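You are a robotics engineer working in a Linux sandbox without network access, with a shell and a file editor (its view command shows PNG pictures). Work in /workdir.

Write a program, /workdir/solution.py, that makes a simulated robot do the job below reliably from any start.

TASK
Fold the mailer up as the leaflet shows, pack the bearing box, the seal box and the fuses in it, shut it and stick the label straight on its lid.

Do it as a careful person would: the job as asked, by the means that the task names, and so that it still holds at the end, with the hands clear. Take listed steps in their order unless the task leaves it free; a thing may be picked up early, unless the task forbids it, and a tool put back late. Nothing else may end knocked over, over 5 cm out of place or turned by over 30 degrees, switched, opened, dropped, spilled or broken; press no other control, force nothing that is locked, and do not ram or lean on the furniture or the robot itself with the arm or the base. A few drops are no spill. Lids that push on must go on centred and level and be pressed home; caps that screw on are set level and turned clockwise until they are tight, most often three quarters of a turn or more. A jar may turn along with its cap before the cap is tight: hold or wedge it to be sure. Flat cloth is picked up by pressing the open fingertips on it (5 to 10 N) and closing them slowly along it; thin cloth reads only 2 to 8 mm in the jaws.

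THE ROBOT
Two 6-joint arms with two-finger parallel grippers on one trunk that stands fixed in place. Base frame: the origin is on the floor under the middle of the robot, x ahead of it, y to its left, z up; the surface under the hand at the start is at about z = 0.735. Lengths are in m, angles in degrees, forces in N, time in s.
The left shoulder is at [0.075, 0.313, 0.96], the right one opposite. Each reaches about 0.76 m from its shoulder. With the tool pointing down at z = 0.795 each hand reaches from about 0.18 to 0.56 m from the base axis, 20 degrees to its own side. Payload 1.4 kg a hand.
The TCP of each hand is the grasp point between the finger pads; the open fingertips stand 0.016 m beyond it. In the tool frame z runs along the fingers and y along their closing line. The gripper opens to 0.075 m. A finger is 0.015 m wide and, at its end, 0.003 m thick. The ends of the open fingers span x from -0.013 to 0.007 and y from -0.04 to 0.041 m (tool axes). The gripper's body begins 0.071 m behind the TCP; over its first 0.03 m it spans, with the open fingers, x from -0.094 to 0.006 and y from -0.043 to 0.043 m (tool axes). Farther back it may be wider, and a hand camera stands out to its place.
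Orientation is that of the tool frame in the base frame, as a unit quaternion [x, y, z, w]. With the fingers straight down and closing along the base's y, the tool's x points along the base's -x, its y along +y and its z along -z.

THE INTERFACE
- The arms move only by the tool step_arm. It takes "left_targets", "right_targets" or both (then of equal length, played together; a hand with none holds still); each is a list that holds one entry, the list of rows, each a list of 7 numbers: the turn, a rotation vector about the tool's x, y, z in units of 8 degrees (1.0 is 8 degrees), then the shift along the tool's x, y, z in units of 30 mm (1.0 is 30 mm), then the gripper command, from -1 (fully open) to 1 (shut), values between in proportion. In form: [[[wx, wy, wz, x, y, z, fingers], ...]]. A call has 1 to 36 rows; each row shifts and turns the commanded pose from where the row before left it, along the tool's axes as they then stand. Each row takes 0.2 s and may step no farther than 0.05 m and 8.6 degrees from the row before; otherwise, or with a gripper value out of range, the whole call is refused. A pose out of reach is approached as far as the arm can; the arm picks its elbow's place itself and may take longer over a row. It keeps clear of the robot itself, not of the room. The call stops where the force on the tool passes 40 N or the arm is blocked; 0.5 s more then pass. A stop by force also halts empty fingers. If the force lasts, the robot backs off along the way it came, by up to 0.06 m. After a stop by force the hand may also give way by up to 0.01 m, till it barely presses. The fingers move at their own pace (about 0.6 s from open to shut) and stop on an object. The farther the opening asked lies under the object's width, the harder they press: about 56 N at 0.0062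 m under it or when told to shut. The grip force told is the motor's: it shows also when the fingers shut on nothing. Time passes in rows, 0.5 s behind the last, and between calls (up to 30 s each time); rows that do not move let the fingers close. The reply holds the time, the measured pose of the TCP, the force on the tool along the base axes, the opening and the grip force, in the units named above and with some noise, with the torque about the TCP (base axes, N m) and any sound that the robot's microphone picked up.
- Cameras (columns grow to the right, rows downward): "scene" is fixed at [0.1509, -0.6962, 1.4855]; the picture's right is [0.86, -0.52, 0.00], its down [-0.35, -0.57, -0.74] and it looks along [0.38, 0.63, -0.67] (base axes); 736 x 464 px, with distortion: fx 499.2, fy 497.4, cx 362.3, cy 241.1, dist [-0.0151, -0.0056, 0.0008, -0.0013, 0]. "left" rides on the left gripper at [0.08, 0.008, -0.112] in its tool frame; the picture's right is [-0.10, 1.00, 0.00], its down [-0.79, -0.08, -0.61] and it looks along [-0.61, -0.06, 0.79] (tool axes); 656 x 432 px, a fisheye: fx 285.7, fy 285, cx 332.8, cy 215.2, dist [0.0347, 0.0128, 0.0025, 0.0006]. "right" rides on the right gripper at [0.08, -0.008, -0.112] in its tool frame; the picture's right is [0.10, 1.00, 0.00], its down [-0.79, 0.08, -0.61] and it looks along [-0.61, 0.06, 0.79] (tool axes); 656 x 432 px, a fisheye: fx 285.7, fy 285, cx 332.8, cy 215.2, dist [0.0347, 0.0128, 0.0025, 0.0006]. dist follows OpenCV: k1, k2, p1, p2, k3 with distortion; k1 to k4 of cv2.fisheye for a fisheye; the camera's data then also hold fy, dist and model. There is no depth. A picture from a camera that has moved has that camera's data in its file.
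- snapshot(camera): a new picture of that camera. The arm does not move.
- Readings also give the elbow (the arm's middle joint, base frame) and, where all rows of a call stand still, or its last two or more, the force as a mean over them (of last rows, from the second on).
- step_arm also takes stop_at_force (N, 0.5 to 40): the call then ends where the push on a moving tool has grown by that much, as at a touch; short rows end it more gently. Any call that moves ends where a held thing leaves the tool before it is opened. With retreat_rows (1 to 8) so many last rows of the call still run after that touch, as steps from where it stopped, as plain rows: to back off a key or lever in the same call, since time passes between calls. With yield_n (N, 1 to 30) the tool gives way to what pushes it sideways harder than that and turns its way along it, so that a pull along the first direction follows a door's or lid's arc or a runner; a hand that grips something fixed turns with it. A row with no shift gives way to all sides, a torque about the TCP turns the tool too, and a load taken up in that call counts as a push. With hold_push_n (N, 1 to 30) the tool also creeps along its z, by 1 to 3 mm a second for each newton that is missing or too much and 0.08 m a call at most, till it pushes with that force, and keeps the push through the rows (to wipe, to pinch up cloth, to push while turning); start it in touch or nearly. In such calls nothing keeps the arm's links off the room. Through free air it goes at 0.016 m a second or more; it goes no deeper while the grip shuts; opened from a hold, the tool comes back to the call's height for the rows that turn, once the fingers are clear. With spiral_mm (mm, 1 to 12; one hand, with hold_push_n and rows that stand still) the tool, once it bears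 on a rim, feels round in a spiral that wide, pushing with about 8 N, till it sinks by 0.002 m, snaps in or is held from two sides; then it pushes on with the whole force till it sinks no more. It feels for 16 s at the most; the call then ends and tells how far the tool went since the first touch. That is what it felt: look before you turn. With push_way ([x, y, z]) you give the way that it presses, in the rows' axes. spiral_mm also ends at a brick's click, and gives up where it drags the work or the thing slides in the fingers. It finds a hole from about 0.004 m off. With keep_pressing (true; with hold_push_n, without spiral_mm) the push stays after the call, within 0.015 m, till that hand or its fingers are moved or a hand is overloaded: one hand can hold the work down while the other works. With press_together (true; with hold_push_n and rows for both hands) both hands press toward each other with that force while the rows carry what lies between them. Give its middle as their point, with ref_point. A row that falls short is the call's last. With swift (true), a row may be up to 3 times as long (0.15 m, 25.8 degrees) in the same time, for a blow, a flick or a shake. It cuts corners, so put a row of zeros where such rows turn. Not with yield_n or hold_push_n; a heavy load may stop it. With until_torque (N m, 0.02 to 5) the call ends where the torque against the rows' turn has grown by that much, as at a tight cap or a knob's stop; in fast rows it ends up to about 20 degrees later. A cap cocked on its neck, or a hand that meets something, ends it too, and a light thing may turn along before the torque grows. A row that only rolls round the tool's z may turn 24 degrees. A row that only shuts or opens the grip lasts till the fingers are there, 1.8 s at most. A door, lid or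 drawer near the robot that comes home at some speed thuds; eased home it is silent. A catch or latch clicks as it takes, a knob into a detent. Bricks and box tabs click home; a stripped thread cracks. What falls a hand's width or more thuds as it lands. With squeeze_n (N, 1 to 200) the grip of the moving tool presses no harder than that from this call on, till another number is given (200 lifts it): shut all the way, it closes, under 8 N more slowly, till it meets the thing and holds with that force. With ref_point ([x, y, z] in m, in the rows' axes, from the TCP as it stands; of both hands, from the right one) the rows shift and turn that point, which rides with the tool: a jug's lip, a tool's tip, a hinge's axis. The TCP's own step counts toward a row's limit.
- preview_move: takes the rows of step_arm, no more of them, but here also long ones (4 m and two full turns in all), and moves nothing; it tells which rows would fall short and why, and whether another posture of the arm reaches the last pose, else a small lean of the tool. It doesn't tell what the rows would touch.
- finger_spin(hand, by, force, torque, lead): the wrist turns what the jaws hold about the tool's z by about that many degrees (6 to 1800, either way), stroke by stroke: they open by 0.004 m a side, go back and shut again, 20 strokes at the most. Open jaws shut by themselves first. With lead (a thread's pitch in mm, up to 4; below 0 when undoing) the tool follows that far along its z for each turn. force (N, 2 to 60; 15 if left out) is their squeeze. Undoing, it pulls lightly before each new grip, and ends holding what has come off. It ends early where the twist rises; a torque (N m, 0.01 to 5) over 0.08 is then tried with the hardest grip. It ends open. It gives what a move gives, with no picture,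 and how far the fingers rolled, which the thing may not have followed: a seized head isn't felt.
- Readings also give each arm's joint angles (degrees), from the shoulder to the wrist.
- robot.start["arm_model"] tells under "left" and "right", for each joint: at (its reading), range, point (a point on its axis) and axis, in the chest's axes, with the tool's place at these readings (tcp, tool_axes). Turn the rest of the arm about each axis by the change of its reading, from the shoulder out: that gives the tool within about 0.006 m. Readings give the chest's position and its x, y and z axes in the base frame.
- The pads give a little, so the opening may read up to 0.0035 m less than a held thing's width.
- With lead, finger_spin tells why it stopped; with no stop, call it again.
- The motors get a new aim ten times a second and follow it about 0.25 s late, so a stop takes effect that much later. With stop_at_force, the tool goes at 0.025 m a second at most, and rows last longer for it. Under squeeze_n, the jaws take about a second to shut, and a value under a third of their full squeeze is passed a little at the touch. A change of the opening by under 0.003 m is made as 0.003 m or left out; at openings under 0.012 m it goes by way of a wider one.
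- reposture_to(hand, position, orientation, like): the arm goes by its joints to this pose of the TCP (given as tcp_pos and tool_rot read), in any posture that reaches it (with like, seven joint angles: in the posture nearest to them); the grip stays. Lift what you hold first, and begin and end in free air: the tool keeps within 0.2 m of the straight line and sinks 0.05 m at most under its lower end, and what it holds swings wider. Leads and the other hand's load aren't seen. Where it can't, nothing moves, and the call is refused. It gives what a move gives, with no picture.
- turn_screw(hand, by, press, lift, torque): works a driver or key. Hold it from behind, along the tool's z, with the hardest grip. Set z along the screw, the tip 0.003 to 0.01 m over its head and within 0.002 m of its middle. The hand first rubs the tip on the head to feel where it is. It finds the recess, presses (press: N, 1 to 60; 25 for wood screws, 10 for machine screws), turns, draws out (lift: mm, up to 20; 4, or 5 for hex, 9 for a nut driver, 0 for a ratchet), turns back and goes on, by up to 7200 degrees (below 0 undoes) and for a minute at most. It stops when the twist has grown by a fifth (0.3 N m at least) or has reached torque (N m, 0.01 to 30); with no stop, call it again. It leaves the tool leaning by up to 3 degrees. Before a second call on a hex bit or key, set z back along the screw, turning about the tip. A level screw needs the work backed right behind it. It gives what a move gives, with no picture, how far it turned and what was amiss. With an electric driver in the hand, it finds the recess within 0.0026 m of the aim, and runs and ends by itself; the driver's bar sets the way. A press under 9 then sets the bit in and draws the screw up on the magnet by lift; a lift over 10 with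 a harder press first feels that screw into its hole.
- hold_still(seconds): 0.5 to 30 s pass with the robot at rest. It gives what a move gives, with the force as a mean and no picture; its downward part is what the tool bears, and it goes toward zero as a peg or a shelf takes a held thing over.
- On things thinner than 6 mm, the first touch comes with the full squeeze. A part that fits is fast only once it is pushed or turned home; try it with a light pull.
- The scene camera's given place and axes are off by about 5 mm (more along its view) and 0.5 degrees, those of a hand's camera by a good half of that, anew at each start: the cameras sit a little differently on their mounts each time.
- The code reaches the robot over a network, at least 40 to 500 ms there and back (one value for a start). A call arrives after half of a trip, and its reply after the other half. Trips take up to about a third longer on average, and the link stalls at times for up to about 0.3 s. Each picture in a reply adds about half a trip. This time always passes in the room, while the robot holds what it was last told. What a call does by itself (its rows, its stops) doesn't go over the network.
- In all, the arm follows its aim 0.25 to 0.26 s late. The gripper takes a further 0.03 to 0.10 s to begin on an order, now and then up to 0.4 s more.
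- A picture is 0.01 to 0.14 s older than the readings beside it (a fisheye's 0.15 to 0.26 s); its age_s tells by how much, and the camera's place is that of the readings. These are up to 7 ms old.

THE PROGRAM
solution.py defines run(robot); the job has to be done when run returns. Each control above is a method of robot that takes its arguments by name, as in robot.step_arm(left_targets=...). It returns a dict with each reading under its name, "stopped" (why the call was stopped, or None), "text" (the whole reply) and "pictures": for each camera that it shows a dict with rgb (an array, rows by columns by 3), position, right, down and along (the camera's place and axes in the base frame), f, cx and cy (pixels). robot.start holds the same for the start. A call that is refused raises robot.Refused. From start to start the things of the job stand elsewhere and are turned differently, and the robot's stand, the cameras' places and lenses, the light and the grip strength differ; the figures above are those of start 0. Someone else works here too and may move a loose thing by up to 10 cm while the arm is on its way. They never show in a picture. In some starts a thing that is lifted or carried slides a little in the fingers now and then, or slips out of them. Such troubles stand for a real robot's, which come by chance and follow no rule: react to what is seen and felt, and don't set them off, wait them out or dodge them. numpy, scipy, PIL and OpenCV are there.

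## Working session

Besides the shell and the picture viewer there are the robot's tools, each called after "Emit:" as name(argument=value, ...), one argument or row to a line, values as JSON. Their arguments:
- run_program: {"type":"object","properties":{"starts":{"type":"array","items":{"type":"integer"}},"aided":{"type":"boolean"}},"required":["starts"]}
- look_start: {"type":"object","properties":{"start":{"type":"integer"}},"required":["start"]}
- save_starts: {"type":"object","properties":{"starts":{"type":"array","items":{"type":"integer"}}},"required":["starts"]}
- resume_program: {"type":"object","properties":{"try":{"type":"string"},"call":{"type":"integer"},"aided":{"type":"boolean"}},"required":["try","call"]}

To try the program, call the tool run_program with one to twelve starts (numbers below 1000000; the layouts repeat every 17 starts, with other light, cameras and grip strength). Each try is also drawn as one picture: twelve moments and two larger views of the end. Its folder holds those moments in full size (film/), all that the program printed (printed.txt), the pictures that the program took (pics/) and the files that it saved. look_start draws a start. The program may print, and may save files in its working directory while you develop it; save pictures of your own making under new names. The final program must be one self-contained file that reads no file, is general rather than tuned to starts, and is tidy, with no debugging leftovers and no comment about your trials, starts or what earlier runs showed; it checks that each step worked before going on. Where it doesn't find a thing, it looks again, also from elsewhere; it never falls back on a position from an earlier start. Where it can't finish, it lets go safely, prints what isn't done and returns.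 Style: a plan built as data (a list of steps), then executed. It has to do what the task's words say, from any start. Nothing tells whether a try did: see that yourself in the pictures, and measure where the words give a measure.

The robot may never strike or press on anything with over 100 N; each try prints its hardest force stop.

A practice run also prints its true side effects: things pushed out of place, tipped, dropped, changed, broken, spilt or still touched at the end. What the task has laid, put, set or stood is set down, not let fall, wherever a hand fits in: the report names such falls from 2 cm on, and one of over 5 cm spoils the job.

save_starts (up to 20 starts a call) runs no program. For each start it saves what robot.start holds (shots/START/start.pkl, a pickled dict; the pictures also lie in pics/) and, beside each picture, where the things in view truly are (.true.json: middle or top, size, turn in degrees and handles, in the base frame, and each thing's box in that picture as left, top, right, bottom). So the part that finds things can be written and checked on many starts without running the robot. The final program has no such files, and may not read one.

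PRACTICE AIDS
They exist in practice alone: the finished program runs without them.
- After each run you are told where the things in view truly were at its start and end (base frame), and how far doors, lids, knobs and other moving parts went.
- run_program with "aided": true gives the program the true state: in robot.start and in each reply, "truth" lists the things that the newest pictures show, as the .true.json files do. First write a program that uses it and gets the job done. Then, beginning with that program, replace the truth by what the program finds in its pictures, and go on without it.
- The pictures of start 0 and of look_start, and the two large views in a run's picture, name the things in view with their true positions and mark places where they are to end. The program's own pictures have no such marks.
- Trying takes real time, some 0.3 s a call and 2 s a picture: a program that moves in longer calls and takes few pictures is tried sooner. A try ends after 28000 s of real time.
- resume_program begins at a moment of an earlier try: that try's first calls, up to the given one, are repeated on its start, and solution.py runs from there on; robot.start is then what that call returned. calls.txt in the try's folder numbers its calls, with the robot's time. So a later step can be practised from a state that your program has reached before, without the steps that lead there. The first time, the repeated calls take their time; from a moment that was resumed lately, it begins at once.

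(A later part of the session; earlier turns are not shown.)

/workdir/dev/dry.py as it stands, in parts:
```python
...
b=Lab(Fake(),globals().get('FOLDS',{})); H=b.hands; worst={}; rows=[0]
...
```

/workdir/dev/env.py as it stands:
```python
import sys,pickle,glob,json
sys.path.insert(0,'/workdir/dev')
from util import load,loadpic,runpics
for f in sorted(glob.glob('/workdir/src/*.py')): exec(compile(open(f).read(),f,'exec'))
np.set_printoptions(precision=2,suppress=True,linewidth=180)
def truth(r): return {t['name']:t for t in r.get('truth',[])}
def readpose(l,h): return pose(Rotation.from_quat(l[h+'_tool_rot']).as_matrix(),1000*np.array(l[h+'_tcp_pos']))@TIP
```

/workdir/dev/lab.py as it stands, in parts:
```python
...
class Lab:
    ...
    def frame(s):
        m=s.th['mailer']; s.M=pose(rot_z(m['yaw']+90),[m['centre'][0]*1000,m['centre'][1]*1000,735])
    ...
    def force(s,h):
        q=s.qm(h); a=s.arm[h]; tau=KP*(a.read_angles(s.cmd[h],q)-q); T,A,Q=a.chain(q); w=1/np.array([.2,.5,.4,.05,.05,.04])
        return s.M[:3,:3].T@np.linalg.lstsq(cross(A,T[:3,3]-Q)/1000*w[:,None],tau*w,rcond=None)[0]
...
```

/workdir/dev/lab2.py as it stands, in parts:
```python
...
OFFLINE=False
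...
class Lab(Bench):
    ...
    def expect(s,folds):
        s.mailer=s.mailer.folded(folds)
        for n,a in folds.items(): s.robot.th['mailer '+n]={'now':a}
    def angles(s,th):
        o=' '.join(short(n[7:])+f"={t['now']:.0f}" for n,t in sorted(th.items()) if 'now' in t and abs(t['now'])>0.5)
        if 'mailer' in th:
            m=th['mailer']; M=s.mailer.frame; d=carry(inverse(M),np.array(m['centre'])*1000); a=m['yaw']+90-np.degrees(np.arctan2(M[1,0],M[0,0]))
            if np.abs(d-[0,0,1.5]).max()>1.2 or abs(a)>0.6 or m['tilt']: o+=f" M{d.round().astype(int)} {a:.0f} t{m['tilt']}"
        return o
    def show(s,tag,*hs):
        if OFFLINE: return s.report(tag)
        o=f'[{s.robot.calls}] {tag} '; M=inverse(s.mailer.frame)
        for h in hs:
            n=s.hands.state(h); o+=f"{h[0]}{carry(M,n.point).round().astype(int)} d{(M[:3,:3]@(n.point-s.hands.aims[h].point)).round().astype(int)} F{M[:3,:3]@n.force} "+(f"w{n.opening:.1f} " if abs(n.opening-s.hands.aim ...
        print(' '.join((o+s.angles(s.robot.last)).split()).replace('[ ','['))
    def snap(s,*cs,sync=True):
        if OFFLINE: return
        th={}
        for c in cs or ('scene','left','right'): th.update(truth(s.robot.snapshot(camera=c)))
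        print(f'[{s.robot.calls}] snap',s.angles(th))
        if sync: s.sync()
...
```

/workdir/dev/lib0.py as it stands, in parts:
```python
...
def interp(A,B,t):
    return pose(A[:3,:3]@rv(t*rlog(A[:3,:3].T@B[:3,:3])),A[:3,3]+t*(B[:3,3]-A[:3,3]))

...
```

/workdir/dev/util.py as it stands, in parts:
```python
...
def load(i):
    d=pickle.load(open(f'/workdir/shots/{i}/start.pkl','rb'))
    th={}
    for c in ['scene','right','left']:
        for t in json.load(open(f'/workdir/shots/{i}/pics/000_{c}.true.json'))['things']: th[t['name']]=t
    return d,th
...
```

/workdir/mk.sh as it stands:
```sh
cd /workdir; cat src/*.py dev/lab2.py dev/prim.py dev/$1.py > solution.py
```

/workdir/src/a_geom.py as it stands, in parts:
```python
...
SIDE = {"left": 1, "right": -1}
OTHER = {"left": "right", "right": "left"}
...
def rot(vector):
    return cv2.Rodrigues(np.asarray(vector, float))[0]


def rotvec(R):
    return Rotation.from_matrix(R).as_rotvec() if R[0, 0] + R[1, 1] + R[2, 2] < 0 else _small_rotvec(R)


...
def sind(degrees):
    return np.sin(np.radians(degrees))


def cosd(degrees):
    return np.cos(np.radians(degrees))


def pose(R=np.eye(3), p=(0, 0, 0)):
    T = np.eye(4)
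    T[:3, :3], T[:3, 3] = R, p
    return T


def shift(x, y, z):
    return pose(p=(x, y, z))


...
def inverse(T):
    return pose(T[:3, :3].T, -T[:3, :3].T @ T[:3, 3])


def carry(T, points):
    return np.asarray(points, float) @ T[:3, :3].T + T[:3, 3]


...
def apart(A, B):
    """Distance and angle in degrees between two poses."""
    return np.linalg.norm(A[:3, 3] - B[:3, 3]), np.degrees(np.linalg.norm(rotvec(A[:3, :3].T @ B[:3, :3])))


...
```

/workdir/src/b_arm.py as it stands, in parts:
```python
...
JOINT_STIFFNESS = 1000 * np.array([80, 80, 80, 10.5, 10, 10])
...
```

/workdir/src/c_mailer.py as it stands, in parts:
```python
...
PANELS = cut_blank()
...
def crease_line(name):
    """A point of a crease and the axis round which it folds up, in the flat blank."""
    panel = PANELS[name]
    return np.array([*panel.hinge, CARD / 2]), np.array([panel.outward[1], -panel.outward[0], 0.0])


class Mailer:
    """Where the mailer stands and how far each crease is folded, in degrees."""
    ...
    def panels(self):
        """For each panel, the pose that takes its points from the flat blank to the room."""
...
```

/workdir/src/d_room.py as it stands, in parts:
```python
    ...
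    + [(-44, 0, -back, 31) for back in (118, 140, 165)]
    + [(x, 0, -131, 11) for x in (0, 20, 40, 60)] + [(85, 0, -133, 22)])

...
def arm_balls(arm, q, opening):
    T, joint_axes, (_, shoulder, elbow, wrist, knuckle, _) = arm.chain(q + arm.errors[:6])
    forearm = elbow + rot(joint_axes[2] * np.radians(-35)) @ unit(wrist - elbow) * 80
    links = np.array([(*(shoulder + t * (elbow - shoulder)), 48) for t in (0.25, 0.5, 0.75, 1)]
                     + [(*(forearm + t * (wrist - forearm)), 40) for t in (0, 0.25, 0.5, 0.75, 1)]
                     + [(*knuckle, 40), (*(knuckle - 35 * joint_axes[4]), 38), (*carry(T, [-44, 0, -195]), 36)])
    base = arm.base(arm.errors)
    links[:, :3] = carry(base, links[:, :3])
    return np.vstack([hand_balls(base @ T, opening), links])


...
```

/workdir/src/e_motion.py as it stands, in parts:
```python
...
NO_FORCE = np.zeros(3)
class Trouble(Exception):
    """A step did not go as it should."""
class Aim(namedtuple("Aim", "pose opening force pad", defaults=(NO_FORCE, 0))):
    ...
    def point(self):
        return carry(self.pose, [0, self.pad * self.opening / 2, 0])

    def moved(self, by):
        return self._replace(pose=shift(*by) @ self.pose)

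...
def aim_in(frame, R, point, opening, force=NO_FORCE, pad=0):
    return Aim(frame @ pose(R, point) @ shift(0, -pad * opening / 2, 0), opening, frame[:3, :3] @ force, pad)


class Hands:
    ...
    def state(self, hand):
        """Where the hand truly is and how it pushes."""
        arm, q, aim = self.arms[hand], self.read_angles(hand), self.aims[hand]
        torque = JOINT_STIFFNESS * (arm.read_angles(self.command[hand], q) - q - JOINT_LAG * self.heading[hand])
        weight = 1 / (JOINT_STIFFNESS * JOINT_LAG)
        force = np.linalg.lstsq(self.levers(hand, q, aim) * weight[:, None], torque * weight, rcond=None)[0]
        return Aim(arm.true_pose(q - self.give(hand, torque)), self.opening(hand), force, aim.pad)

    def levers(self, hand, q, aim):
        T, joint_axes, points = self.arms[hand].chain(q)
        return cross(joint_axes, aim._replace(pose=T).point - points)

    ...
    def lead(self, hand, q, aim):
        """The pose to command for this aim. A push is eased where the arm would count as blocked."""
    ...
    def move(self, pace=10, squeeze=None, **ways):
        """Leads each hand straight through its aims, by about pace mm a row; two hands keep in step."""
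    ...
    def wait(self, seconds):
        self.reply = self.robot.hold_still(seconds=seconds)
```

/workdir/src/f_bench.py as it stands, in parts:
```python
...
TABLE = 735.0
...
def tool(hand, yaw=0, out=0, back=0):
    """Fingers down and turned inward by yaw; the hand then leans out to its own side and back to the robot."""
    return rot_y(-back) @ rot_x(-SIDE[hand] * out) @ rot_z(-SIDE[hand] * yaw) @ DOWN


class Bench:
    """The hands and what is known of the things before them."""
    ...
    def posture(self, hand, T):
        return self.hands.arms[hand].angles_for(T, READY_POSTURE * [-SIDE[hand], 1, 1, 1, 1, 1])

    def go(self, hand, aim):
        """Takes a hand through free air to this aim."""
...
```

View /workdir/tmp/m.png

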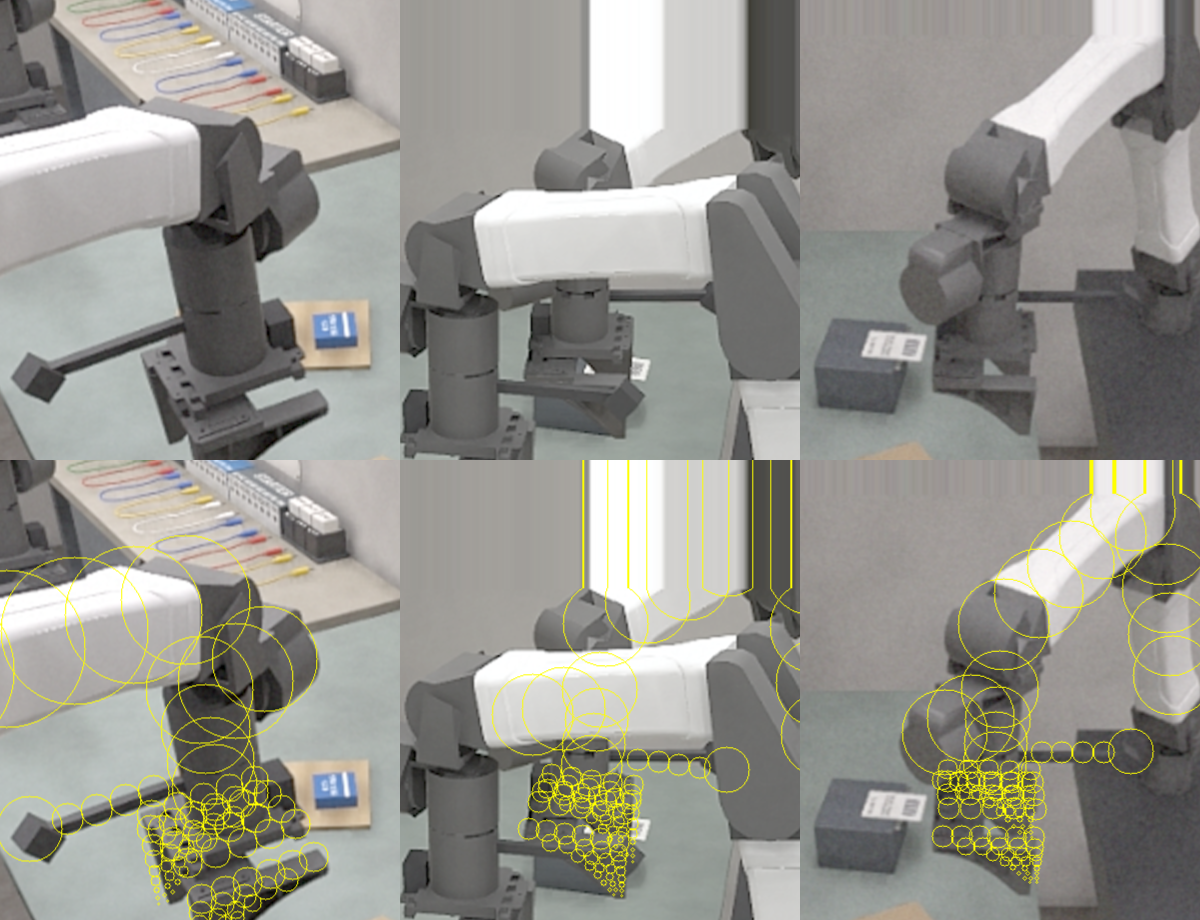

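```bash
cd /workdir && python3 - <<'E'
s=open('src/d_room.py').read()
s=s.replace("[(*knuckle, 40), (*(knuckle - 35 * joint_axes[4]), 38), (*carry(T, [-44, 0, -195]), 36)])","[(*knuckle, 40), (*(knuckle + 37 * SIDE[arm.name] * joint_axes[4]), 39),\n                        (*carry(T, [-44, 0, -195]), 36)])")
s=s.replace("+ [(85, 0, -133, 22)])","+ [(85, 0, -133, 22), (-80, 0, -120, 17)])")
open('src/d_room.py','w').write(s)
E
cat > dev/prim.py <<'E'
UP=np.array([0,0,1.])
def low(R): return max(-6*R[2,0],9*R[2,0])
def hold(b,h,u,v,N=22,z=3,**lean):
    R=tool(h,**lean); z+=low(R); b.go(h,b.aim(R,[u,v,z+20],0))
    b.hands.move(pace=4,**{h:[b.aim(R,[u,v,z],0),b.aim(R,[u,v,z-2],0),b.aim(R,[u,v,z-3],0),b.aim(R,[u,v,z],0,[0,0,-N])]})
def unhold(b,h,up=40):
    a=b.hands.aims[h]._replace(force=NO_FORCE); b.hands.move(**{h:[a,a.moved([0,0,up])]})
def park(b,h): b.go(h,b.aim(tool(h,out=20,back=10),[-20,SIDE[h]*230,150],0))
def braced(b,h,way,pace=4,share=0.5):
    o=b.hands.aims[OTHER[h]]
    if o.force[2]>-5: return b.hands.move(pace=pace,**{h:way})
    b.hands.move(pace=pace,**{h:way,OTHER[h]:[o._replace(force=np.r_[-share*a.force[:2],o.force[2]]) for a in way]})
class Arc:
    def __init__(s,b,name,along):
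        p,ax=crease_line(name); s.b=b; s.out=np.array([*PANELS[name].outward,0.]); s.p=p+along*np.abs(ax); s.T=b.mailer.panels[PANELS[name].parent]
    def dirs(s,a): return s.T[:3,:3]@(s.out*cosd(a)+UP*sind(a)),s.T[:3,:3]@(UP*cosd(a)-s.out*sind(a))
    def aim(s,R,a,r,off,w,rad=0,tan=0,pad=0):
        e,t=s.dirs(a); return aim_in(np.eye(4),s.b.mailer.frame[:3,:3]@R,carry(s.T,s.p)+r*e-off*t,w,-rad*e+tan*t,pad)
    def read(s,n,off=0,dz=0,by=0):
        d=carry(inverse(s.T),n.point-[0,0,dz]+by)-s.p; r=np.hypot(d[2],d@s.out); a=(np.degrees(np.arctan2(d[2],d@s.out)+off/r)+60)%360-60; e,t=s.dirs(a); return a,r,-n.force@e,n.force@t
def prise(b,h,name,along,L,R,radial=7.5,top=35,T=4,w=45,holder=None):
    H=b.hands; A=Arc(b,name,along); pad=np.sign(R[:,1]@A.out)
    def at(a,rad,tan,r=L-1.5): return A.aim(R,a,r,1.2,w,rad,tan,pad).moved([0,0,low(R)])
    b.go(h,at(0,0,0,L+5).moved([0,0,15]))
    if holder: hold(b,OTHER[h],**holder)
    braced(b,h,[at(0,0,0,L+5),at(0,0,0,L+5).moved([0,0,-2]),at(0,0,-2,L+5),at(0,5,-2),at(0,radial,-2),at(0,radial,-2)],3); o='prise'
    for a in (0,15,top):
        if a: braced(b,h,[at(x,radial,T*min(x/25,1)) for x in range(0 if a==15 else 20,a+1,5)],2.5)
        o+=' |a=%.0f r=%.1f R=%.1f T=%.1f'%A.read(H.state(h),1.2,low(R))
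    b.show(o)
    braced(b,h,[at(a-5,radial*0.7,T*0.6),at(a*0.5,3,0),at(a*0.4,0,0,L+10)],6)
def sweep(b,h,name,along,L,Rof,angles,T=2,most=20,depth=8,w=45):
    """pad behind the edge"""
    H=b.hands; A=Arc(b,name,along); o='sweep'; last=angles[0]; M=b.mailer.frame[:3,:3]; pad=np.sign((M@Rof(last))[:,1]@A.dirs(0)[0])
    def padangle(a): n=-pad*(M@Rof(a))[:,1]; e,t=A.dirs(0); return np.degrees(np.arctan2(-n@e,n@t))
    def by(a): return depth*A.dirs(max(a,padangle(a)))[0]-[0,0,low(Rof(a))]
    def at(a,T,r=L): return A.aim(Rof(a),a,r,1.5,w,(T+1.5)*np.tan(np.radians(max(0,padangle(a)-a-30))) if T else 0,T,pad).moved(-by(a))
    H.move(pace=5,**{h:[at(last,0,L+8),at(last,0,L+1)]})
    for a in angles[1:]:
        braced(b,h,[at(x,T) for x in np.linspace(last,a,2+int(abs(a-last)/5))[(last!=angles[0]):]]); last=a
        m=A.read(H.state(h),1.5,by=by(a)); o+=f' |{a:.0f}:'+'%.0f r%.0f R%.0f T%.1f'%m+(' (%.0f)'%b.robot.last['mailer '+name]['now'] if 'mailer '+name in b.robot.last else ''); T=np.clip(m[3],1,most)
    b.show(o); return at,T
E
cat > dev/e9.py <<'E'
def front(b):
    H=b.hands; h='right'; o='left'; W='front wall'; V=-45
    prise(b,h,W,V,58.2,tool(h,yaw=90,out=22,back=6),T=4.5,top=35,w=40,holder=dict(u=12,v=35,out=35,back=0,N=24))
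    b.expect({W:12})
    at,T=sweep(b,h,W,V,58.2,lambda a:tool(h,yaw=90,out=np.interp(a,[30,90],[22,32]),back=np.interp(a,[40,100],[10,0])),[12,35,60,90,120,140,155,155],T=4.5,w=40)
    b.snap('scene',sync=False); H.wait(4); b.show('waited',h)
    braced(b,h,[at(140,T*.7),at(120,T*.4),at(100,0),at(80,0),at(80,0).moved([0,0,30])],8); b.expect({W:92}); b.snap()
    H.wait(10); b.snap('scene')
exp=front
E
python3 dev/dry.py e9
```

```text
prise |a=-0 r=56.7 R=7.5 T=-2.0 |a=15 r=56.7 R=7.5 T=2.7 |a=35 r=56.7 R=7.5 T=4.5 
sweep |35:35 r58 R2 T4.5 |60:60 r58 R0 T4.5 |90:90 r58 R0 T4.5 |120:120 r58 R0 T4.5 |140:140 r58 R0 T4.5 |155:155 r58 R0 T4.5 |155:155 r58 R0 T4.5 
waited 
time 45.0
```

```bash
cd /workdir && sh mk.sh e9
```

```text
(no output)
```

Emit:
run_program(
  starts=[0],
  aided=true,
)

```text
start 0: the program ran to its end; ended at 61 s after 23 calls; force stops 0; side effects: pk mailer is still touched; picture: runs/020_start0/film.png
truly, at the start (base frame, m): mailer middle [0.364, -0.08, 0.736], turned -92.0 degrees; bearing box middle [0.63, 0.273, 0.753], turned 65.0 degrees; mailer inside top [0.368, -0.08, 0.738], turned -92.0 degrees; seal box middle [0.562, 0.324, 0.758], turned 54.0 degrees; fuses middle [0.493, 0.375, 0.755], turned 64.0 degrees; label middle [0.409, -0.417, 0.81], turned -79.0 degrees; mailer front wall middle [0.279, -0.077, 0.736], turned to 0.0 degrees (shut 90.0, open 0.0); mailer right front ear middle [0.276, -0.192, 0.736], turned to -0.0 degrees (shut 90.0, open 0.0); mailer right outer wall middle [0.36, -0.202, 0.736], turned to -0.0 degrees (shut 90.0, open 0.0); mailer right wall top middle [0.358, -0.235, 0.736], turned to 0.0 degrees (shut 90.0, open 0.0); mailer back wall middle [0.449, -0.083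, 0.736], turned to -0.0 degrees (shut 90.0, open 0.0); mailer right inner wall middle [0.357, -0.267, 0.736], turned to 0.0 degrees (shut 90.0, open 0.0); mailer right back ear middle [0.444, -0.198, 0.736], turned to 0.0 degrees (shut 90.0, open 0.0); mailer left front ear middle [0.283, 0.038, 0.736], turned to -0.0 degrees (shut 90.0, open 0.0); mailer left outer wall middle [0.368, 0.042, 0.736], turned to -0.0 degrees (shut 90.0, open 0.0); mailer left wall top middle [0.369, 0.075, 0.736], turned to 0.0 degrees (shut 90.0, open 0.0)
truly, at the end (base frame, m): mailer middle [0.368, -0.079, 0.736], turned -89.0 degrees; bearing box middle [0.63, 0.273, 0.753], turned 65.0 degrees; mailer inside top [0.372, -0.079, 0.738], turned -89.0 degrees; seal box middle [0.562, 0.324, 0.758], turned 54.0 degrees; label middle [0.409, -0.417, 0.81], turned -79.0 degrees; mailer left outer wall middle [0.366, 0.043, 0.737], turned to 0.2 degrees (shut 90.0, open 0.0); mailer back wall middle [0.453, -0.079, 0.737], turned to 0.0 degrees (shut 90.0, open 0.0); mailer left back ear middle [0.451, 0.036, 0.737], turned to 0.1 degrees (shut 90.0, open 0.0); mailer front wall middle [0.282, -0.08, 0.737], turned to 0.0 degrees (shut 90.0, open 0.0); mailer left wall top middle [0.366, 0.075, 0.737], turned to -0.0 degrees (shut 90.0, open 0.0); mailer right front ear middle [0.284, -0.195, 0.737], turned to 0.0 degrees (shut 90.0, open 0.0); mailer left front ear middle [0.282, 0.035, 0.737], turned to 0.0 degrees (shut 90.0, open 0.0); mailer right outer wall middle [0.369, -0.202, 0.737], turned to 0.3 degrees (shut 90.0, open 0.0); mailer left inner wall middle [0.366, 0.107, 0.737], turned to -0.0 degrees (shut 90.0, open 0.0); mailer right wall top middle [0.369, -0.234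, 0.737], turned to -0.0 degrees (shut 90.0, open 0.0); mailer lid middle [0.537, -0.078, 0.737], turned to -0.1 degrees (shut 90.0, open 0.0)
truly, parts that move: mailer front wall turns from 90 (shut) to 0 (open) degrees: 0 at the start, 0 to 0 on the way, 0 at the end; mailer right front ear turns from 90 (shut) to 0 (open) degrees: -0 at the start, -0 to -0 on the way, 0 at the end; mailer right outer wall turns from 90 (shut) to 0 (open) degrees: -0 at the start, -0 to 0.3 on the way, 0.3 at the end; mailer right wall top turns from 90 (shut) to 0 (open) degrees: 0 at the start, 0 to 0 on the way, -0 at the end; mailer back wall turns from 90 (shut) to 0 (open) degrees: -0 at the start, -0 to 0.1 on the way, 0 at the end; mailer right inner wall turns from 90 (shut) to 0 (open) degrees: 0 at the start, 0 to 0 on the way, 0 at the end; mailer right back ear turns from 90 (shut) to 0 (open) degrees: 0 at the start, 0 to 0.1 on the way, 0.1 at the end; mailer left front ear turns from 90 (shut) to 0 (open) degrees: -0 at the start, -0 to 0.1 on the way, 0 at the end
[6] prise |a=85 r=15.6 R=1.1 T=0.8 |a=66 r=30.0 R=-1.0 T=-0.0 |a=90 r=46.6 R=0.7 T=0.3 M[4 0 1] 3 t0
[15] sweep |35:78 r51 R-0 T-0.0 (0) |60:67 r56 R-2 T0.5 (0) |90:99 r60 R-0 T-0.0 (0) |120:125 r61 R-0 T0.0 (0) |140:144 r60 R-0 T-0.6 (0) |155:158 r60 R-0 T-1.9 (0) |155:158 r60 R-0 T-1.8 (0) M[4 0 1] 3 t0
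[16] snap  M[4 0 1] 3 t0
[17] waited r[-8 -47 25] d[3 -2 -2] F[-0.4 -0.5 1.7] M[4 1 1] 3 t0
[21] snap  M[4 1 1] 3 t0
[23] snap
```

```bash
cd /workdir && python3 - <<'E'
s=open('dev/prim.py').read()
a=s.index("def prise"); b=s.index("def sweep")
s=s[:a]+'''def prise(b,h,name,along,L,R,radial=7.5,top=35,T=4,w=45,holder=None):
    H=b.hands; A=Arc(b,name,along); pad=np.sign(R[:,1]@A.out); dz=low(R)
    def at(a,rad,tan,r=L-1.5): return A.aim(R,a,r,1.5,w,rad,tan,pad).moved([0,0,dz])
    def rd(): return ' |a=%.1f r=%.1f R=%.1f T=%.1f'%A.read(H.state(h),1.5,dz)
    b.go(h,at(0,0,0,L+5).moved([0,0,15]))
    if holder: hold(b,OTHER[h],**holder)
    H.move(pace=3,**{h:[at(0,0,0,L+5),at(0,0,0,L+5).moved([0,0,-2]),at(0,0,-4,L+5).moved([0,0,-2])]}); n=H.state(h)
    o='prise dz=%.1f'%(n.point[2]-TABLE-dz)+rd(); dz=n.point[2]-TABLE
    braced(b,h,[at(0,1,-3,L+5),at(0,3,-3,L),at(0,radial,-3),at(0,radial,-3)],2)
    for a in (0,15,top):
        if a: braced(b,h,[at(x,radial,T*min(x/25,1)) for x in range(0 if a==15 else 20,a+1,5)],2.5)
        o+=rd()
        if not OFFLINE and A.read(H.state(h))[1]<L-10: b.show(o); raise Trouble('slipped')
    b.show(o)
    braced(b,h,[at(a-5,radial*0.7,T*0.6),at(a*0.5,3,0),at(a*0.4,0,0,L+10)],6)
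'''+s[b:]
open('dev/prim.py','w').write(s)
E
python3 dev/dry.py e9 | tail -1; sh mk.sh e9
```

```text
time 46.2
```

Emit:
run_program(
  starts=[0],
  aided=true,
)

```text
start 0: the program ran to its end; ended at 20 s after 9 calls; force stops 0; side effects: pk mailer is still touched; picture: runs/021_start0/film.png
truly, at the start (base frame, m): mailer middle [0.364, -0.08, 0.736], turned -92.0 degrees; bearing box middle [0.63, 0.273, 0.753], turned 65.0 degrees; mailer inside top [0.368, -0.08, 0.738], turned -92.0 degrees; seal box middle [0.562, 0.324, 0.758], turned 54.0 degrees; fuses middle [0.493, 0.375, 0.755], turned 64.0 degrees; label middle [0.409, -0.417, 0.81], turned -79.0 degrees; mailer front wall middle [0.279, -0.077, 0.736], turned to 0.0 degrees (shut 90.0, open 0.0); mailer right front ear middle [0.276, -0.192, 0.736], turned to -0.0 degrees (shut 90.0, open 0.0); mailer right outer wall middle [0.36, -0.202, 0.736], turned to -0.0 degrees (shut 90.0, open 0.0); mailer right wall top middle [0.358, -0.235, 0.736], turned to 0.0 degrees (shut 90.0, open 0.0); mailer back wall middle [0.449, -0.083, 0.736], turned to -0.0 degrees (shut 90.0, open 0.0); mailer right inner wall middle [0.357, -0.267, 0.736], turned to 0.0 degrees (shut 90.0, open 0.0); mailer right back ear middle [0.444, -0.198, 0.736], turned to 0.0 degrees (shut 90.0, open 0.0); mailer left front ear middle [0.283, 0.038, 0.736], turned to -0.0 degrees (shut 90.0, open 0.0); mailer left outer wall middle [0.368, 0.042, 0.736], turned to -0.0 degrees (shut 90.0, open 0.0); mailer left wall top middle [0.369, 0.075, 0.736], turned to 0.0 degrees (shut 90.0, open 0.0)
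truly, at the end (base frame, m): mailer middle [0.367, -0.079, 0.736], turned -90.0 degrees; bearing box middle [0.63, 0.273, 0.753], turned 65.0 degrees; mailer inside top [0.371, -0.079, 0.738], turned -90.0 degrees; seal box middle [0.562, 0.324, 0.758], turned 54.0 degrees; label middle [0.409, -0.417, 0.81], turned -79.0 degrees; mailer front wall middle [0.281, -0.079, 0.737], turned to 0.3 degrees (shut 90.0, open 0.0); mailer left outer wall middle [0.367, 0.043, 0.737], turned to 0.7 degrees (shut 90.0, open 0.0); mailer back wall middle [0.452, -0.08, 0.737], turned to 0.0 degrees (shut 90.0, open 0.0); mailer right front ear middle [0.282, -0.194, 0.737], turned to 0.0 degrees (shut 90.0, open 0.0); mailer left back ear middle [0.451, 0.035, 0.737], turned to 0.0 degrees (shut 90.0, open 0.0); mailer left wall top middle [0.367, 0.075, 0.737], turned to -0.0 degrees (shut 90.0, open 0.0); mailer right outer wall middle [0.366, -0.202, 0.737], turned to 0.0 degrees (shut 90.0, open 0.0); mailer left front ear middle [0.283, 0.036, 0.737], turned to 0.0 degrees (shut 90.0, open 0.0); mailer right wall top middle [0.366, -0.234, 0.737], turned to -0.0 degrees (shut 90.0, open 0.0); mailer left inner wall middle [0.367, 0.107, 0.738], turned to -0.0 degrees (shut 90.0, open 0.0); mailer lid middle [0.536, -0.08, 0.737], turned to 0.0 degrees (shut 90.0, open 0.0)
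truly, parts that move: mailer front wall turns from 90 (shut) to 0 (open) degrees: 0 at the start, 0 to 0.3 on the way, 0.3 at the end; mailer right front ear turns from 90 (shut) to 0 (open) degrees: -0 at the start, -0 to -0 on the way, 0 at the end; mailer right outer wall turns from 90 (shut) to 0 (open) degrees: -0 at the start, -0 to -0 on the way, 0 at the end; mailer right wall top turns from 90 (shut) to 0 (open) degrees: 0 at the start, 0 to 0 on the way, -0 at the end; mailer back wall turns from 90 (shut) to 0 (open) degrees: -0 at the start, -0 to -0 on the way, 0 at the end; mailer right inner wall turns from 90 (shut) to 0 (open) degrees: 0 at the start, 0 to 0 on the way, 0 at the end; mailer right back ear turns from 90 (shut) to 0 (open) degrees: 0 at the start, 0 to 0 on the way, 0 at the end; mailer left front ear turns from 90 (shut) to 0 (open) degrees: -0 at the start, -0 to -0 on the way, 0 at the end
[6] prise dz=0.3 |a=0.3 r=65.9 R=0.8 T=-8.1 |a=-0.7 r=53.6 R=7.1 T=-4.7 |a=52.8 r=31.2 R=2.1 T=0.0 low=1 M[3 1 1] 2 t0
TROUBLE slipped
[6] stop l[11 34 3] d[-1 -1 0] F[-2.2 0.9 -12.1] r[-77 -35 28] d[35 10 11] F[1.3 0.5 -1.7] low=1 M[3 1 1] 2 t0
[9] snap low=1 M[3 1 1] 2 t0
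```

```bash
cd /workdir && cat > dev/t.py <<'E'
exec(open('/workdir/dev/env.py').read())
class Fake: start=load(0)[0]
b=Bench(Fake()); H=b.hands; b.mailer=Mailer(shift(364,-80,735))
for h,p,leans in (('left',[12,35,3],[(0,35,0),(0,25,0),(0,15,0),(0,25,15),(0,15,15),(0,0,15),(0,0,0),(45,15,0),(90,15,0),(90,25,0),(90,35,0)]),('right',[-115,-45,3],[(90,22,6),(90,10,6),(90,0,6)])):
  for l in leans:
    a=b.aim(tool(h,*l),p,0,[0,0,-24]); q,m=b.posture(h,a.pose); L=H.levers(h,q,a); C=L.T@(L/JOINT_STIFFNESS[:,None])
    c=H.lead(h,q,a); share=np.linalg.norm(H.led[h]-q)/np.linalg.norm(L@a.force/JOINT_STIFFNESS)
    w,V=np.linalg.eigh(C)
    print(h,l,'share %.2f'%share,np.round(apart(c,a.pose)),'Cz',C[2],'Cx',C[0],'eig',w,'stiff',V[:,0]*np.sign(V[2,0]))
E
python3 dev/t.py
```

```text
left (0, 35, 0) share 1.01 [133.  22.] Cz [ 1.56 -2.98  4.43] Cx [ 7.68 -0.74  1.56] eig [1.42 5.97 9.22] stiff [-0.1   0.68  0.73]
left (0, 25, 0) share 1.05 [126.  20.] Cz [ 1.43 -2.88  3.97] Cx [ 7.84 -1.03  1.43] eig [1.71 6.11 9.49] stiff [-0.09  0.59  0.8 ]
left (0, 15, 0) share 1.05 [110.  16.] Cz [ 1.15 -2.47  3.56] Cx [ 7.8  -1.19  1.15] eig [2.09 6.2  9.42] stiff [-0.07  0.48  0.87]
left (0, 25, 15) share 0.67 [98. 16.] Cz [ 2.7  -3.6   4.34] Cx [ 8.   -1.05  2.7 ] eig [ 1.15  6.19 11.09] stiff [-0.24  0.54  0.81]
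left (0, 15, 15) share 1.01 [130.  21.] Cz [ 2.5  -3.22  3.82] Cx [ 7.85 -1.29  2.5 ] eig [ 1.46  6.24 11.02] stiff [-0.25  0.44  0.86]
left (0, 0, 15) share 1.05 [106.  15.] Cz [ 1.9  -2.06  3.25] Cx [ 7.38 -1.35  1.9 ] eig [ 2.11  6.26 10.14] stiff [-0.26  0.27  0.93]
left (0, 0, 0) share 1.05 [90.  8.] Cz [ 0.56 -1.35  3.25] Cx [ 7.39 -1.1   0.56] eig [2.81 6.25 8.69] stiff [-0.05  0.29  0.96]
left (45, 15, 0) share 1.05 [101.  13.] Cz [ 1.24 -2.1   3.29] Cx [ 7.78 -1.23  1.24] eig [2.26 6.26 9.51] stiff [-0.12  0.38  0.92]
left (90, 15, 0) share 1.05 [107.  15.] Cz [ 1.86 -2.15  3.26] Cx [ 7.67 -1.37  1.86] eig [ 2.09  6.26 10.16] stiff [-0.23  0.3   0.92]
left (90, 25, 0) share 1.05 [126.  20.] Cz [ 2.29 -2.93  3.62] Cx [ 8.   -1.35  2.29] eig [ 1.63  6.25 10.79] stiff [-0.23  0.42  0.88]
left (90, 35, 0) share 0.86 [119.  20.] Cz [ 2.62 -3.44  4.14] Cx [ 8.17 -1.16  2.62] eig [ 1.26  6.2  11.08] stiff [-0.23  0.52  0.82]
right (90, 22, 6) share 1.05 [84. 15.] Cz [2.19 2.13 1.38] Cx [7.62 2.67 2.19] eig [ 0.37  4.34 10.77] stiff [-0.2  -0.24  0.95]
right (90, 10, 6) share 1.05 [59. 10.] Cz [1.63 1.24 1.06] Cx [6.8  2.79 1.63] eig [ 0.58  4.34 10.35] stiff [-0.22 -0.09  0.97]
right (90, 0, 6) share 1.05 [42.  8.] Cz [1.14 0.27 1.07] Cx [6.14 2.63 1.14] eig [0.81 4.32 9.72] stiff [-0.23  0.05  0.97]
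```

```bash
cd /workdir && cat > dev/e10.py <<'E'
def exp(b):
    H=b.hands; h='right'; o='left'; W='front wall'; V=-35; L=58.2
    park(b,h); hold(b,o,u=12,v=15,out=17,back=-5,N=24)
    for out,back,radial in ((20,6,8),(10,12,8),(10,20,8)):
        R=tool(h,yaw=90,out=out,back=back); A=Arc(b,W,V); pad=np.sign(R[:,1]@A.out); dz=low(R)
        def at(a,rad,tan,r=L-1.5): return A.aim(R,a,r,1.5,30,rad,tan,pad).moved([0,0,dz])
        def rd(): return ' |%.1f r%.1f R%.1f T%.1f'%A.read(H.state(h),1.5,dz)+(' (%.1f)'%b.robot.last['mailer '+W]['now'] if 'mailer '+W in b.robot.last else '')
        b.go(h,at(0,0,0,L+5).moved([0,0,15]))
        H.move(pace=3,**{h:[at(0,0,0,L+5),at(0,0,0,L+5).moved([0,0,-2]),at(0,0,-2,L+5).moved([0,0,-2])]}); n=H.state(h)
        s='prise dz=%.1f'%(n.point[2]-TABLE-dz)+rd(); dz=n.point[2]-TABLE
        braced(b,h,[at(0,1,-3,L+5),at(0,3,-3,L),at(0,radial,-3),at(0,radial,-3)],2,0.25); s+=rd()
        for a,T in ((0,-1),(0,1),(0.5,2),(1,3),(2,3),(3,3.5),(5,4),(8,4),(12,4.5),(16,4.5),(20,5)):
            braced(b,h,[at(a,radial,T)],1,0.25); s+=rd()
            if A.read(H.state(h))[1]<L-10: break
        b.show(s,o); H.move(**{h:[at(10,0,0).moved([0,0,10])]}); b.snap('right')
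E
python3 dev/dry.py e10 | cut -c330-; sh mk.sh e10
```

```text
(no output)
```

Emit:
run_program(
  starts=[0],
  aided=true,
)

```text
start 0: the program ran to its end; ended at 63 s after 41 calls; force stops 0; side effects: pk mailer is still touched; picture: runs/022_start0/film.png
truly, at the start (base frame, m): mailer middle [0.364, -0.08, 0.736], turned -92.0 degrees; bearing box middle [0.63, 0.273, 0.753], turned 65.0 degrees; mailer inside top [0.368, -0.08, 0.738], turned -92.0 degrees; seal box middle [0.562, 0.324, 0.758], turned 54.0 degrees; fuses middle [0.493, 0.375, 0.755], turned 64.0 degrees; label middle [0.409, -0.417, 0.81], turned -79.0 degrees; mailer front wall middle [0.279, -0.077, 0.736], turned to 0.0 degrees (shut 90.0, open 0.0); mailer right front ear middle [0.276, -0.192, 0.736], turned to -0.0 degrees (shut 90.0, open 0.0); mailer right outer wall middle [0.36, -0.202, 0.736], turned to -0.0 degrees (shut 90.0, open 0.0); mailer right wall top middle [0.358, -0.235, 0.736], turned to 0.0 degrees (shut 90.0, open 0.0); mailer back wall middle [0.449, -0.083, 0.736], turned to -0.0 degrees (shut 90.0, open 0.0); mailer right inner wall middle [0.357, -0.267, 0.736], turned to 0.0 degrees (shut 90.0, open 0.0); mailer right back ear middle [0.444, -0.198, 0.736], turned to 0.0 degrees (shut 90.0, open 0.0); mailer left front ear middle [0.283, 0.038, 0.736], turned to -0.0 degrees (shut 90.0, open 0.0); mailer left outer wall middle [0.368, 0.042, 0.736], turned to -0.0 degrees (shut 90.0, open 0.0); mailer left wall top middle [0.369, 0.075, 0.736], turned to 0.0 degrees (shut 90.0, open 0.0)
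truly, at the end (base frame, m): mailer middle [0.365, -0.08, 0.736], turned -91.0 degrees; bearing box middle [0.63, 0.273, 0.753], turned 65.0 degrees; mailer inside top [0.369, -0.08, 0.738], turned -91.0 degrees; seal box middle [0.562, 0.324, 0.758], turned 54.0 degrees; fuses middle [0.493, 0.375, 0.755], turned 64.0 degrees; label middle [0.409, -0.417, 0.81], turned -79.0 degrees; mailer front wall middle [0.28, -0.078, 0.737], turned to 0.8 degrees (shut 90.0, open 0.0); mailer back wall middle [0.451, -0.082, 0.737], turned to 0.1 degrees (shut 90.0, open 0.0); mailer right front ear middle [0.279, -0.193, 0.737], turned to 0.0 degrees (shut 90.0, open 0.0); mailer left outer wall middle [0.368, 0.043, 0.737], turned to 0.2 degrees (shut 90.0, open 0.0); mailer left back ear middle [0.452, 0.033, 0.737], turned to 0.0 degrees (shut 90.0, open 0.0); mailer left wall top middle [0.368, 0.075, 0.737], turned to -0.0 degrees (shut 90.0, open 0.0); mailer left front ear middle [0.283, 0.037, 0.737], turned to 0.0 degrees (shut 90.0, open 0.0); mailer right outer wall middle [0.363, -0.202, 0.737], turned to 0.1 degrees (shut 90.0, open 0.0); mailer right back ear middle [0.447, -0.196, 0.737], turned to 0.1 degrees (shut 90.0, open 0.0); mailer lid middle [0.535, -0.083, 0.737], turned to -0.0 degrees (shut 90.0, open 0.0)
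truly, parts that move: mailer front wall turns from 90 (shut) to 0 (open) degrees: 0 at the start, 0 to 5.9 on the way, 0.8 at the end; mailer right front ear turns from 90 (shut) to 0 (open) degrees: -0 at the start, -0 to -0 on the way, 0 at the end; mailer right outer wall turns from 90 (shut) to 0 (open) degrees: -0 at the start, -0 to 0.1 on the way, 0.1 at the end; mailer right wall top turns from 90 (shut) to 0 (open) degrees: 0 at the start, 0 to 0 on the way, -0 at the end; mailer back wall turns from 90 (shut) to 0 (open) degrees: -0 at the start, -0 to 0.1 on the way, 0.1 at the end; mailer right inner wall turns from 90 (shut) to 0 (open) degrees: 0 at the start, 0 to 0 on the way, 0 at the end; mailer right back ear turns from 90 (shut) to 0 (open) degrees: 0 at the start, 0 to 0.1 on the way, 0.1 at the end; mailer left front ear turns from 90 (shut) to 0 (open) degrees: -0 at the start, -0 to -0 on the way, 0 at the end
[14] prise dz=0.2 |0.2 r63.2 R0.3 T-4.7 (0.0) |-0.8 r57.2 R7.8 T-2.5 (-0.0) |-0.4 r57.3 R7.4 T-1.5 (0.3) |-0.5 r57.5 R6.3 T0.1 (0.3) |0.3 r56.9 R5.5 T-0.4 (0.8) |1.0 r56.8 R5.3 T-1.0 (1.5) |1.8 r56.9 R5.2 T0.1 (2.3) |2.7 r56.9 R5.3 T-0.4 (3.2) |4.2 r56.9 R4.9 T1.5 (4.6) |36.9 r33.1 R6.8 T-3.5 (0.3) l[8 14 1] d[-4 -1 -3] F[-1.9 1. -22.7]
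[16] snap 
[27] prise dz=0.5 |0.4 r64.6 R1.0 T-6.0 (0.3) |-0.3 r57.2 R8.1 T-3.7 (0.4) |-0.6 r57.2 R8.0 T-1.2 (0.3) |-0.4 r57.3 R8.6 T-0.7 (0.9) |0.1 r57.3 R8.6 T0.1 (1.1) |1.1 r57.4 R7.8 T0.5 (2.4) |2.7 r57.3 R7.9 T0.3 (3.7) |3.3 r57.2 R8.0 T0.7 (4.4) |4.7 r57.2 R6.9 T3.5 (5.9) |40.2 r29.7 R-0.1 T3.0 (0.1) l[8 14 1] d[-4 -1 -3] F[-1.9 1.1 -22.4]
[29] snap 
[39] prise dz=0.4 |0.3 r63.8 R1.8 T-7.3 (0.1) |0.8 r56.2 R7.8 T-2.5 (0.1) |-0.7 r56.3 R7.8 T-0.8 (-0.0) |-0.6 r56.0 R7.6 T1.3 (0.0) |0.0 r56.2 R7.7 T2.5 (0.3) |1.7 r56.0 R8.1 T2.0 (1.9) |2.2 r56.1 R7.9 T2.6 (2.7) |3.4 r55.9 R8.9 T0.7 (2.6) |52.7 r30.1 R-0.4 T2.4 (0.8) l[9 14 1] d[-3 -1 -2] F[-1.9 1.1 -22.2] fw=1 M[1 0 1] 1 t0
[41] snap fw=1 M[1 0 1] 1 t0
```

```bash
cd /workdir && cat >> dev/prim.py <<'E'
def pinch(b,h,name,along,L,R0,top,S=14,N=24,gap=6,d=5):
    H=b.hands; A=Arc(b,name,along); pad=-np.sign(R0[:,1]@A.out); ax=crease_line(name)[1]; w0=min(75,L+d+gap)
    def at(a,w,cmd,N,dd=d,z=0,k=1):
        R=rot(ax*np.radians(a-3.5))@R0; c=min(a/3,18)
        x=b.aim(R,A.p-dd*A.out+[0,0,1.5+low(R)+z],w,N*(A.out*sind(c)-UP*cosd(c)),pad)
        return x._replace(opening=cmd,pad=k*pad*w/cmd)
    def rd():
        n=H.state(h); R=b.mailer.frame[:3,:3].T@n.pose[:3,:3]; p=carry(inverse(b.mailer.frame),n._replace(pad=pad).point)-A.p
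        return ' |%.0f d%.1f z%.1f w%.1f N%.0f g%.0f'%(np.degrees(rotvec(R@R0.T)@ax),-p@A.out,p[2]-1.5,n.opening,-n.force[2],H.reply[h+'_gripper_force'])+' (%s)'%b.angles(b.robot.last)
    b.go(h,at(0,w0,w0,0,z=20))
    H.move(pace=3,**{h:[at(0,w0,w0,0),at(0,w0,w0,0,z=-3),at(0,w0,w0,N,k=0.7)]}); o='pinch '+name+rd()
    c=L-6
    H.move(squeeze=S,**{h:[at(0,max(w,L+d),w,N,k=0.7) for w in [*np.arange(w0-3.1,c,-3.1),c,c,c]]}); o+=rd(); last=0
    for a in (8,20,(20+top)/2,top):
        H.move(pace=2.5,**{h:[at(x,L+d*np.interp(x,[10,30],[1,0.2]),c,N*np.interp(x,[25,60],[1,0.6]),d*np.interp(x,[10,30],[1,0.2])) for x in np.linspace(last,a,4)[1:]]}); o+=rd(); last=a
    b.show(o); H.wait(3)
    H.move(pace=5,**{h:[at(a*0.75,L+1,c,N*0.6,1),at(a*0.5,L+1,c,N*0.3,1),at(a*0.5,L+1,70,0,1),at(a*0.5,L+1,70,0,1),at(a*0.3,70,70,0,6,40)]})
E
cat > dev/e10.py <<'E'
def exp(b):
    H=b.hands
    pinch(b,'right','front wall',-40,58.2,tool('right',yaw=90),42); b.snap('right'); park(b,'right')
    pinch(b,'left','back wall',103,56,tool('left',yaw=90),58); b.snap('left')
    pinch(b,'left','left inner wall',0,57.1,tool('left'),40); b.snap('left','scene')
E
python3 dev/dry.py e10 | sed 's/|.*)//'; sh mk.sh e10
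```

```text
pinch front wall  r:J4=8
pinch back wall  
pinch left inner wall  
time 72.4
```

Emit:
run_program(
  starts=[0],
  aided=true,
)

```text
start 0: the program ran to its end; ended at 10 s after 6 calls; force stops 1, the hardest at 40 N; side effects: none; picture: runs/023_start0/film.png
truly, at the start (base frame, m): mailer middle [0.364, -0.08, 0.736], turned -92.0 degrees; bearing box middle [0.63, 0.273, 0.753], turned 65.0 degrees; mailer inside top [0.368, -0.08, 0.738], turned -92.0 degrees; seal box middle [0.562, 0.324, 0.758], turned 54.0 degrees; fuses middle [0.493, 0.375, 0.755], turned 64.0 degrees; label middle [0.409, -0.417, 0.81], turned -79.0 degrees; mailer front wall middle [0.279, -0.077, 0.736], turned to 0.0 degrees (shut 90.0, open 0.0); mailer right front ear middle [0.276, -0.192, 0.736], turned to -0.0 degrees (shut 90.0, open 0.0); mailer right outer wall middle [0.36, -0.202, 0.736], turned to -0.0 degrees (shut 90.0, open 0.0); mailer right wall top middle [0.358, -0.235, 0.736], turned to 0.0 degrees (shut 90.0, open 0.0); mailer back wall middle [0.449, -0.083, 0.736], turned to -0.0 degrees (shut 90.0, open 0.0); mailer right inner wall middle [0.357, -0.267, 0.736], turned to 0.0 degrees (shut 90.0, open 0.0); mailer right back ear middle [0.444, -0.198, 0.736], turned to 0.0 degrees (shut 90.0, open 0.0); mailer left front ear middle [0.283, 0.038, 0.736], turned to -0.0 degrees (shut 90.0, open 0.0); mailer left outer wall middle [0.368, 0.042, 0.736], turned to -0.0 degrees (shut 90.0, open 0.0); mailer left wall top middle [0.369, 0.075, 0.736], turned to 0.0 degrees (shut 90.0, open 0.0)
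truly, at the end (base frame, m): mailer middle [0.364, -0.081, 0.737], turned -92.0 degrees; bearing box middle [0.63, 0.273, 0.753], turned 65.0 degrees; mailer inside top [0.368, -0.081, 0.738], turned -92.0 degrees; seal box middle [0.562, 0.324, 0.758], turned 54.0 degrees; fuses middle [0.493, 0.375, 0.755], turned 64.0 degrees; label middle [0.409, -0.417, 0.81], turned -79.0 degrees; mailer front wall middle [0.279, -0.079, 0.737], turned to 0.2 degrees (shut 90.0, open 0.0); mailer right front ear middle [0.277, -0.194, 0.737], turned to 0.0 degrees (shut 90.0, open 0.0); mailer right outer wall middle [0.361, -0.204, 0.737], turned to 0.1 degrees (shut 90.0, open 0.0); mailer right wall top middle [0.36, -0.236, 0.737], turned to -0.0 degrees (shut 90.0, open 0.0); mailer left front ear middle [0.283, 0.036, 0.737], turned to 0.0 degrees (shut 90.0, open 0.0); mailer right inner wall middle [0.359, -0.268, 0.737], turned to -0.0 degrees (shut 90.0, open 0.0); mailer back wall middle [0.45, -0.084, 0.736], turned to 0.0 degrees (shut 90.0, open 0.0); mailer left outer wall middle [0.367, 0.041, 0.737], turned to 0.0 degrees (shut 90.0, open 0.0); mailer right back ear middle [0.445, -0.198, 0.737], turned to 0.0 degrees (shut 90.0, open 0.0); mailer left wall top middle [0.368, 0.074, 0.737], turned to -0.0 degrees (shut 90.0, open 0.0)
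truly, parts that move: mailer front wall turns from 90 (shut) to 0 (open) degrees: 0 at the start, 0 to 0.2 on the way, 0.2 at the end; mailer right front ear turns from 90 (shut) to 0 (open) degrees: -0 at the start, -0 to -0 on the way, 0 at the end; mailer right outer wall turns from 90 (shut) to 0 (open) degrees: -0 at the start, -0 to 0.1 on the way, 0.1 at the end; mailer right wall top turns from 90 (shut) to 0 (open) degrees: 0 at the start, 0 to 0 on the way, -0 at the end; mailer back wall turns from 90 (shut) to 0 (open) degrees: -0 at the start, -0 to -0 on the way, 0 at the end; mailer right inner wall turns from 90 (shut) to 0 (open) degrees: 0 at the start, 0 to 0 on the way, -0 at the end; mailer right back ear turns from 90 (shut) to 0 (open) degrees: 0 at the start, 0 to 0 on the way, 0 at the end; mailer left front ear turns from 90 (shut) to 0 (open) degrees: -0 at the start, -0 to -0 on the way, 0 at the end
   >> stopped in row 3 (right hand): the force on the tool passed its limit at 40 N (the readings are from after the stop); the commanded pose is now the measured one
TROUBLE stopped in row 3 (right hand): the force on the tool passed its limit at 40 N (the readings are from after the stop); the commanded pose is now the measured one
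[3] stop l[-83 623 203] d[0 0 0] F[0. 0. 0.] r[-85 -45 3] d[0 0 0] F[-0.2 0.3 -0. ] w61.9
[6] snap
```

```bash
cd /workdir && python3 - <<'E'
import pickle
for r in ('023','022'):
  for l in pickle.load(open(f'runs/{r}_start0/log.pkl','rb'))[:6]:
    if 'time' in l: print(l['time'],l['right_tcp_pos'],l['right_ft_force'],l['right_ft_torque'],l['right_grip_width'],l['right_gripper_force'],l['left_ft_force'])
E
```

```text
3.7 [0.2826, -0.1203, 0.7739] [1.3, 2.0, -0.1] [-0.07, 0.04, -0.04] 0.0691 0.1 [0.8, -0.3, 0.6]
7.2 [0.2782, -0.121, 0.7536] [4.6, -1.6, 23.5] [-0.03, 0.68, 0.07] 0.0684 0.0 [-0.5, 0.3, 0.3]
8.5 [0.2824, -0.1254, 0.7569] [0.1, 0.3, 0.5] [-0.08, 0.0, -0.02] 0.0619 0.2 [-0.1, 0.0, -0.1]
2.5 [0.3322, -0.3125, 0.8964] [1.7, -0.5, 1.3] [-0.01, 0.08, 0.01] 0.0 43.0 [0.8, -0.4, 0.6]
7.5 [0.3318, -0.3133, 0.896] [0.9, -0.3, 0.1] [-0.01, 0.02, -0.03] 0.0 42.5 [0.8, 0.9, 0.2]
10.8 [0.3318, -0.3132, 0.896] [1.3, -0.6, 0.1] [-0.02, 0.04, 0.01] 0.0 43.1 [-0.2, -1.6, 23.7]
15.8 [0.2611, -0.12, 0.7656] [-0.2, -0.1, 0.9] [-0.01, 0.02, 0.03] 0.0299 0.1 [0.4, -2.0, 22.3]
17.9 [0.2603, -0.1204, 0.7515] [-1.0, -1.1, 8.4] [-0.03, 0.15, 0.04] 0.0299 0.2 [1.2, -1.2, 21.7]
20.2 [0.2701, -0.1213, 0.7518] [-9.4, -1.1, 6.2] [0.02, 0.21, 0.01] 0.0306 3.4 [1.1, -1.4, 21.9]
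```

```bash
cd /workdir && python3 - <<'E'
s=open('dev/prim.py').read()
s=s.replace("at(0,w0,w0,N,k=0.7)]}); o='pinch '","at(0,w0,w0,10,k=0.6)]}); o='pinch '")
s=s.replace("""    H.move(squeeze=S,**{h:[at(0,max(w,L+d),w,N,k=0.7) for w in [*np.arange(w0-3.1,c,-3.1),c,c,c]]}); o+=rd(); last=0
""","""    H.move(squeeze=4,**{h:[at(0,L+d,c,10,k=0.6)]*4}); o+=rd()
    H.move(**{h:[at(0,L+d,c,N,k=0.8)]}); o+=rd()
    H.move(squeeze=S,**{h:[at(0,L+d,c,N,k=0.8)]*2}); o+=rd(); last=0
""")
open('dev/prim.py','w').write(s)
E
python3 dev/dry.py e10 | sed 's/|.*)//'; sh mk.sh e10
```

```text
pinch front wall  r:J4=8
pinch back wall  
pinch left inner wall  
time 76.6
```

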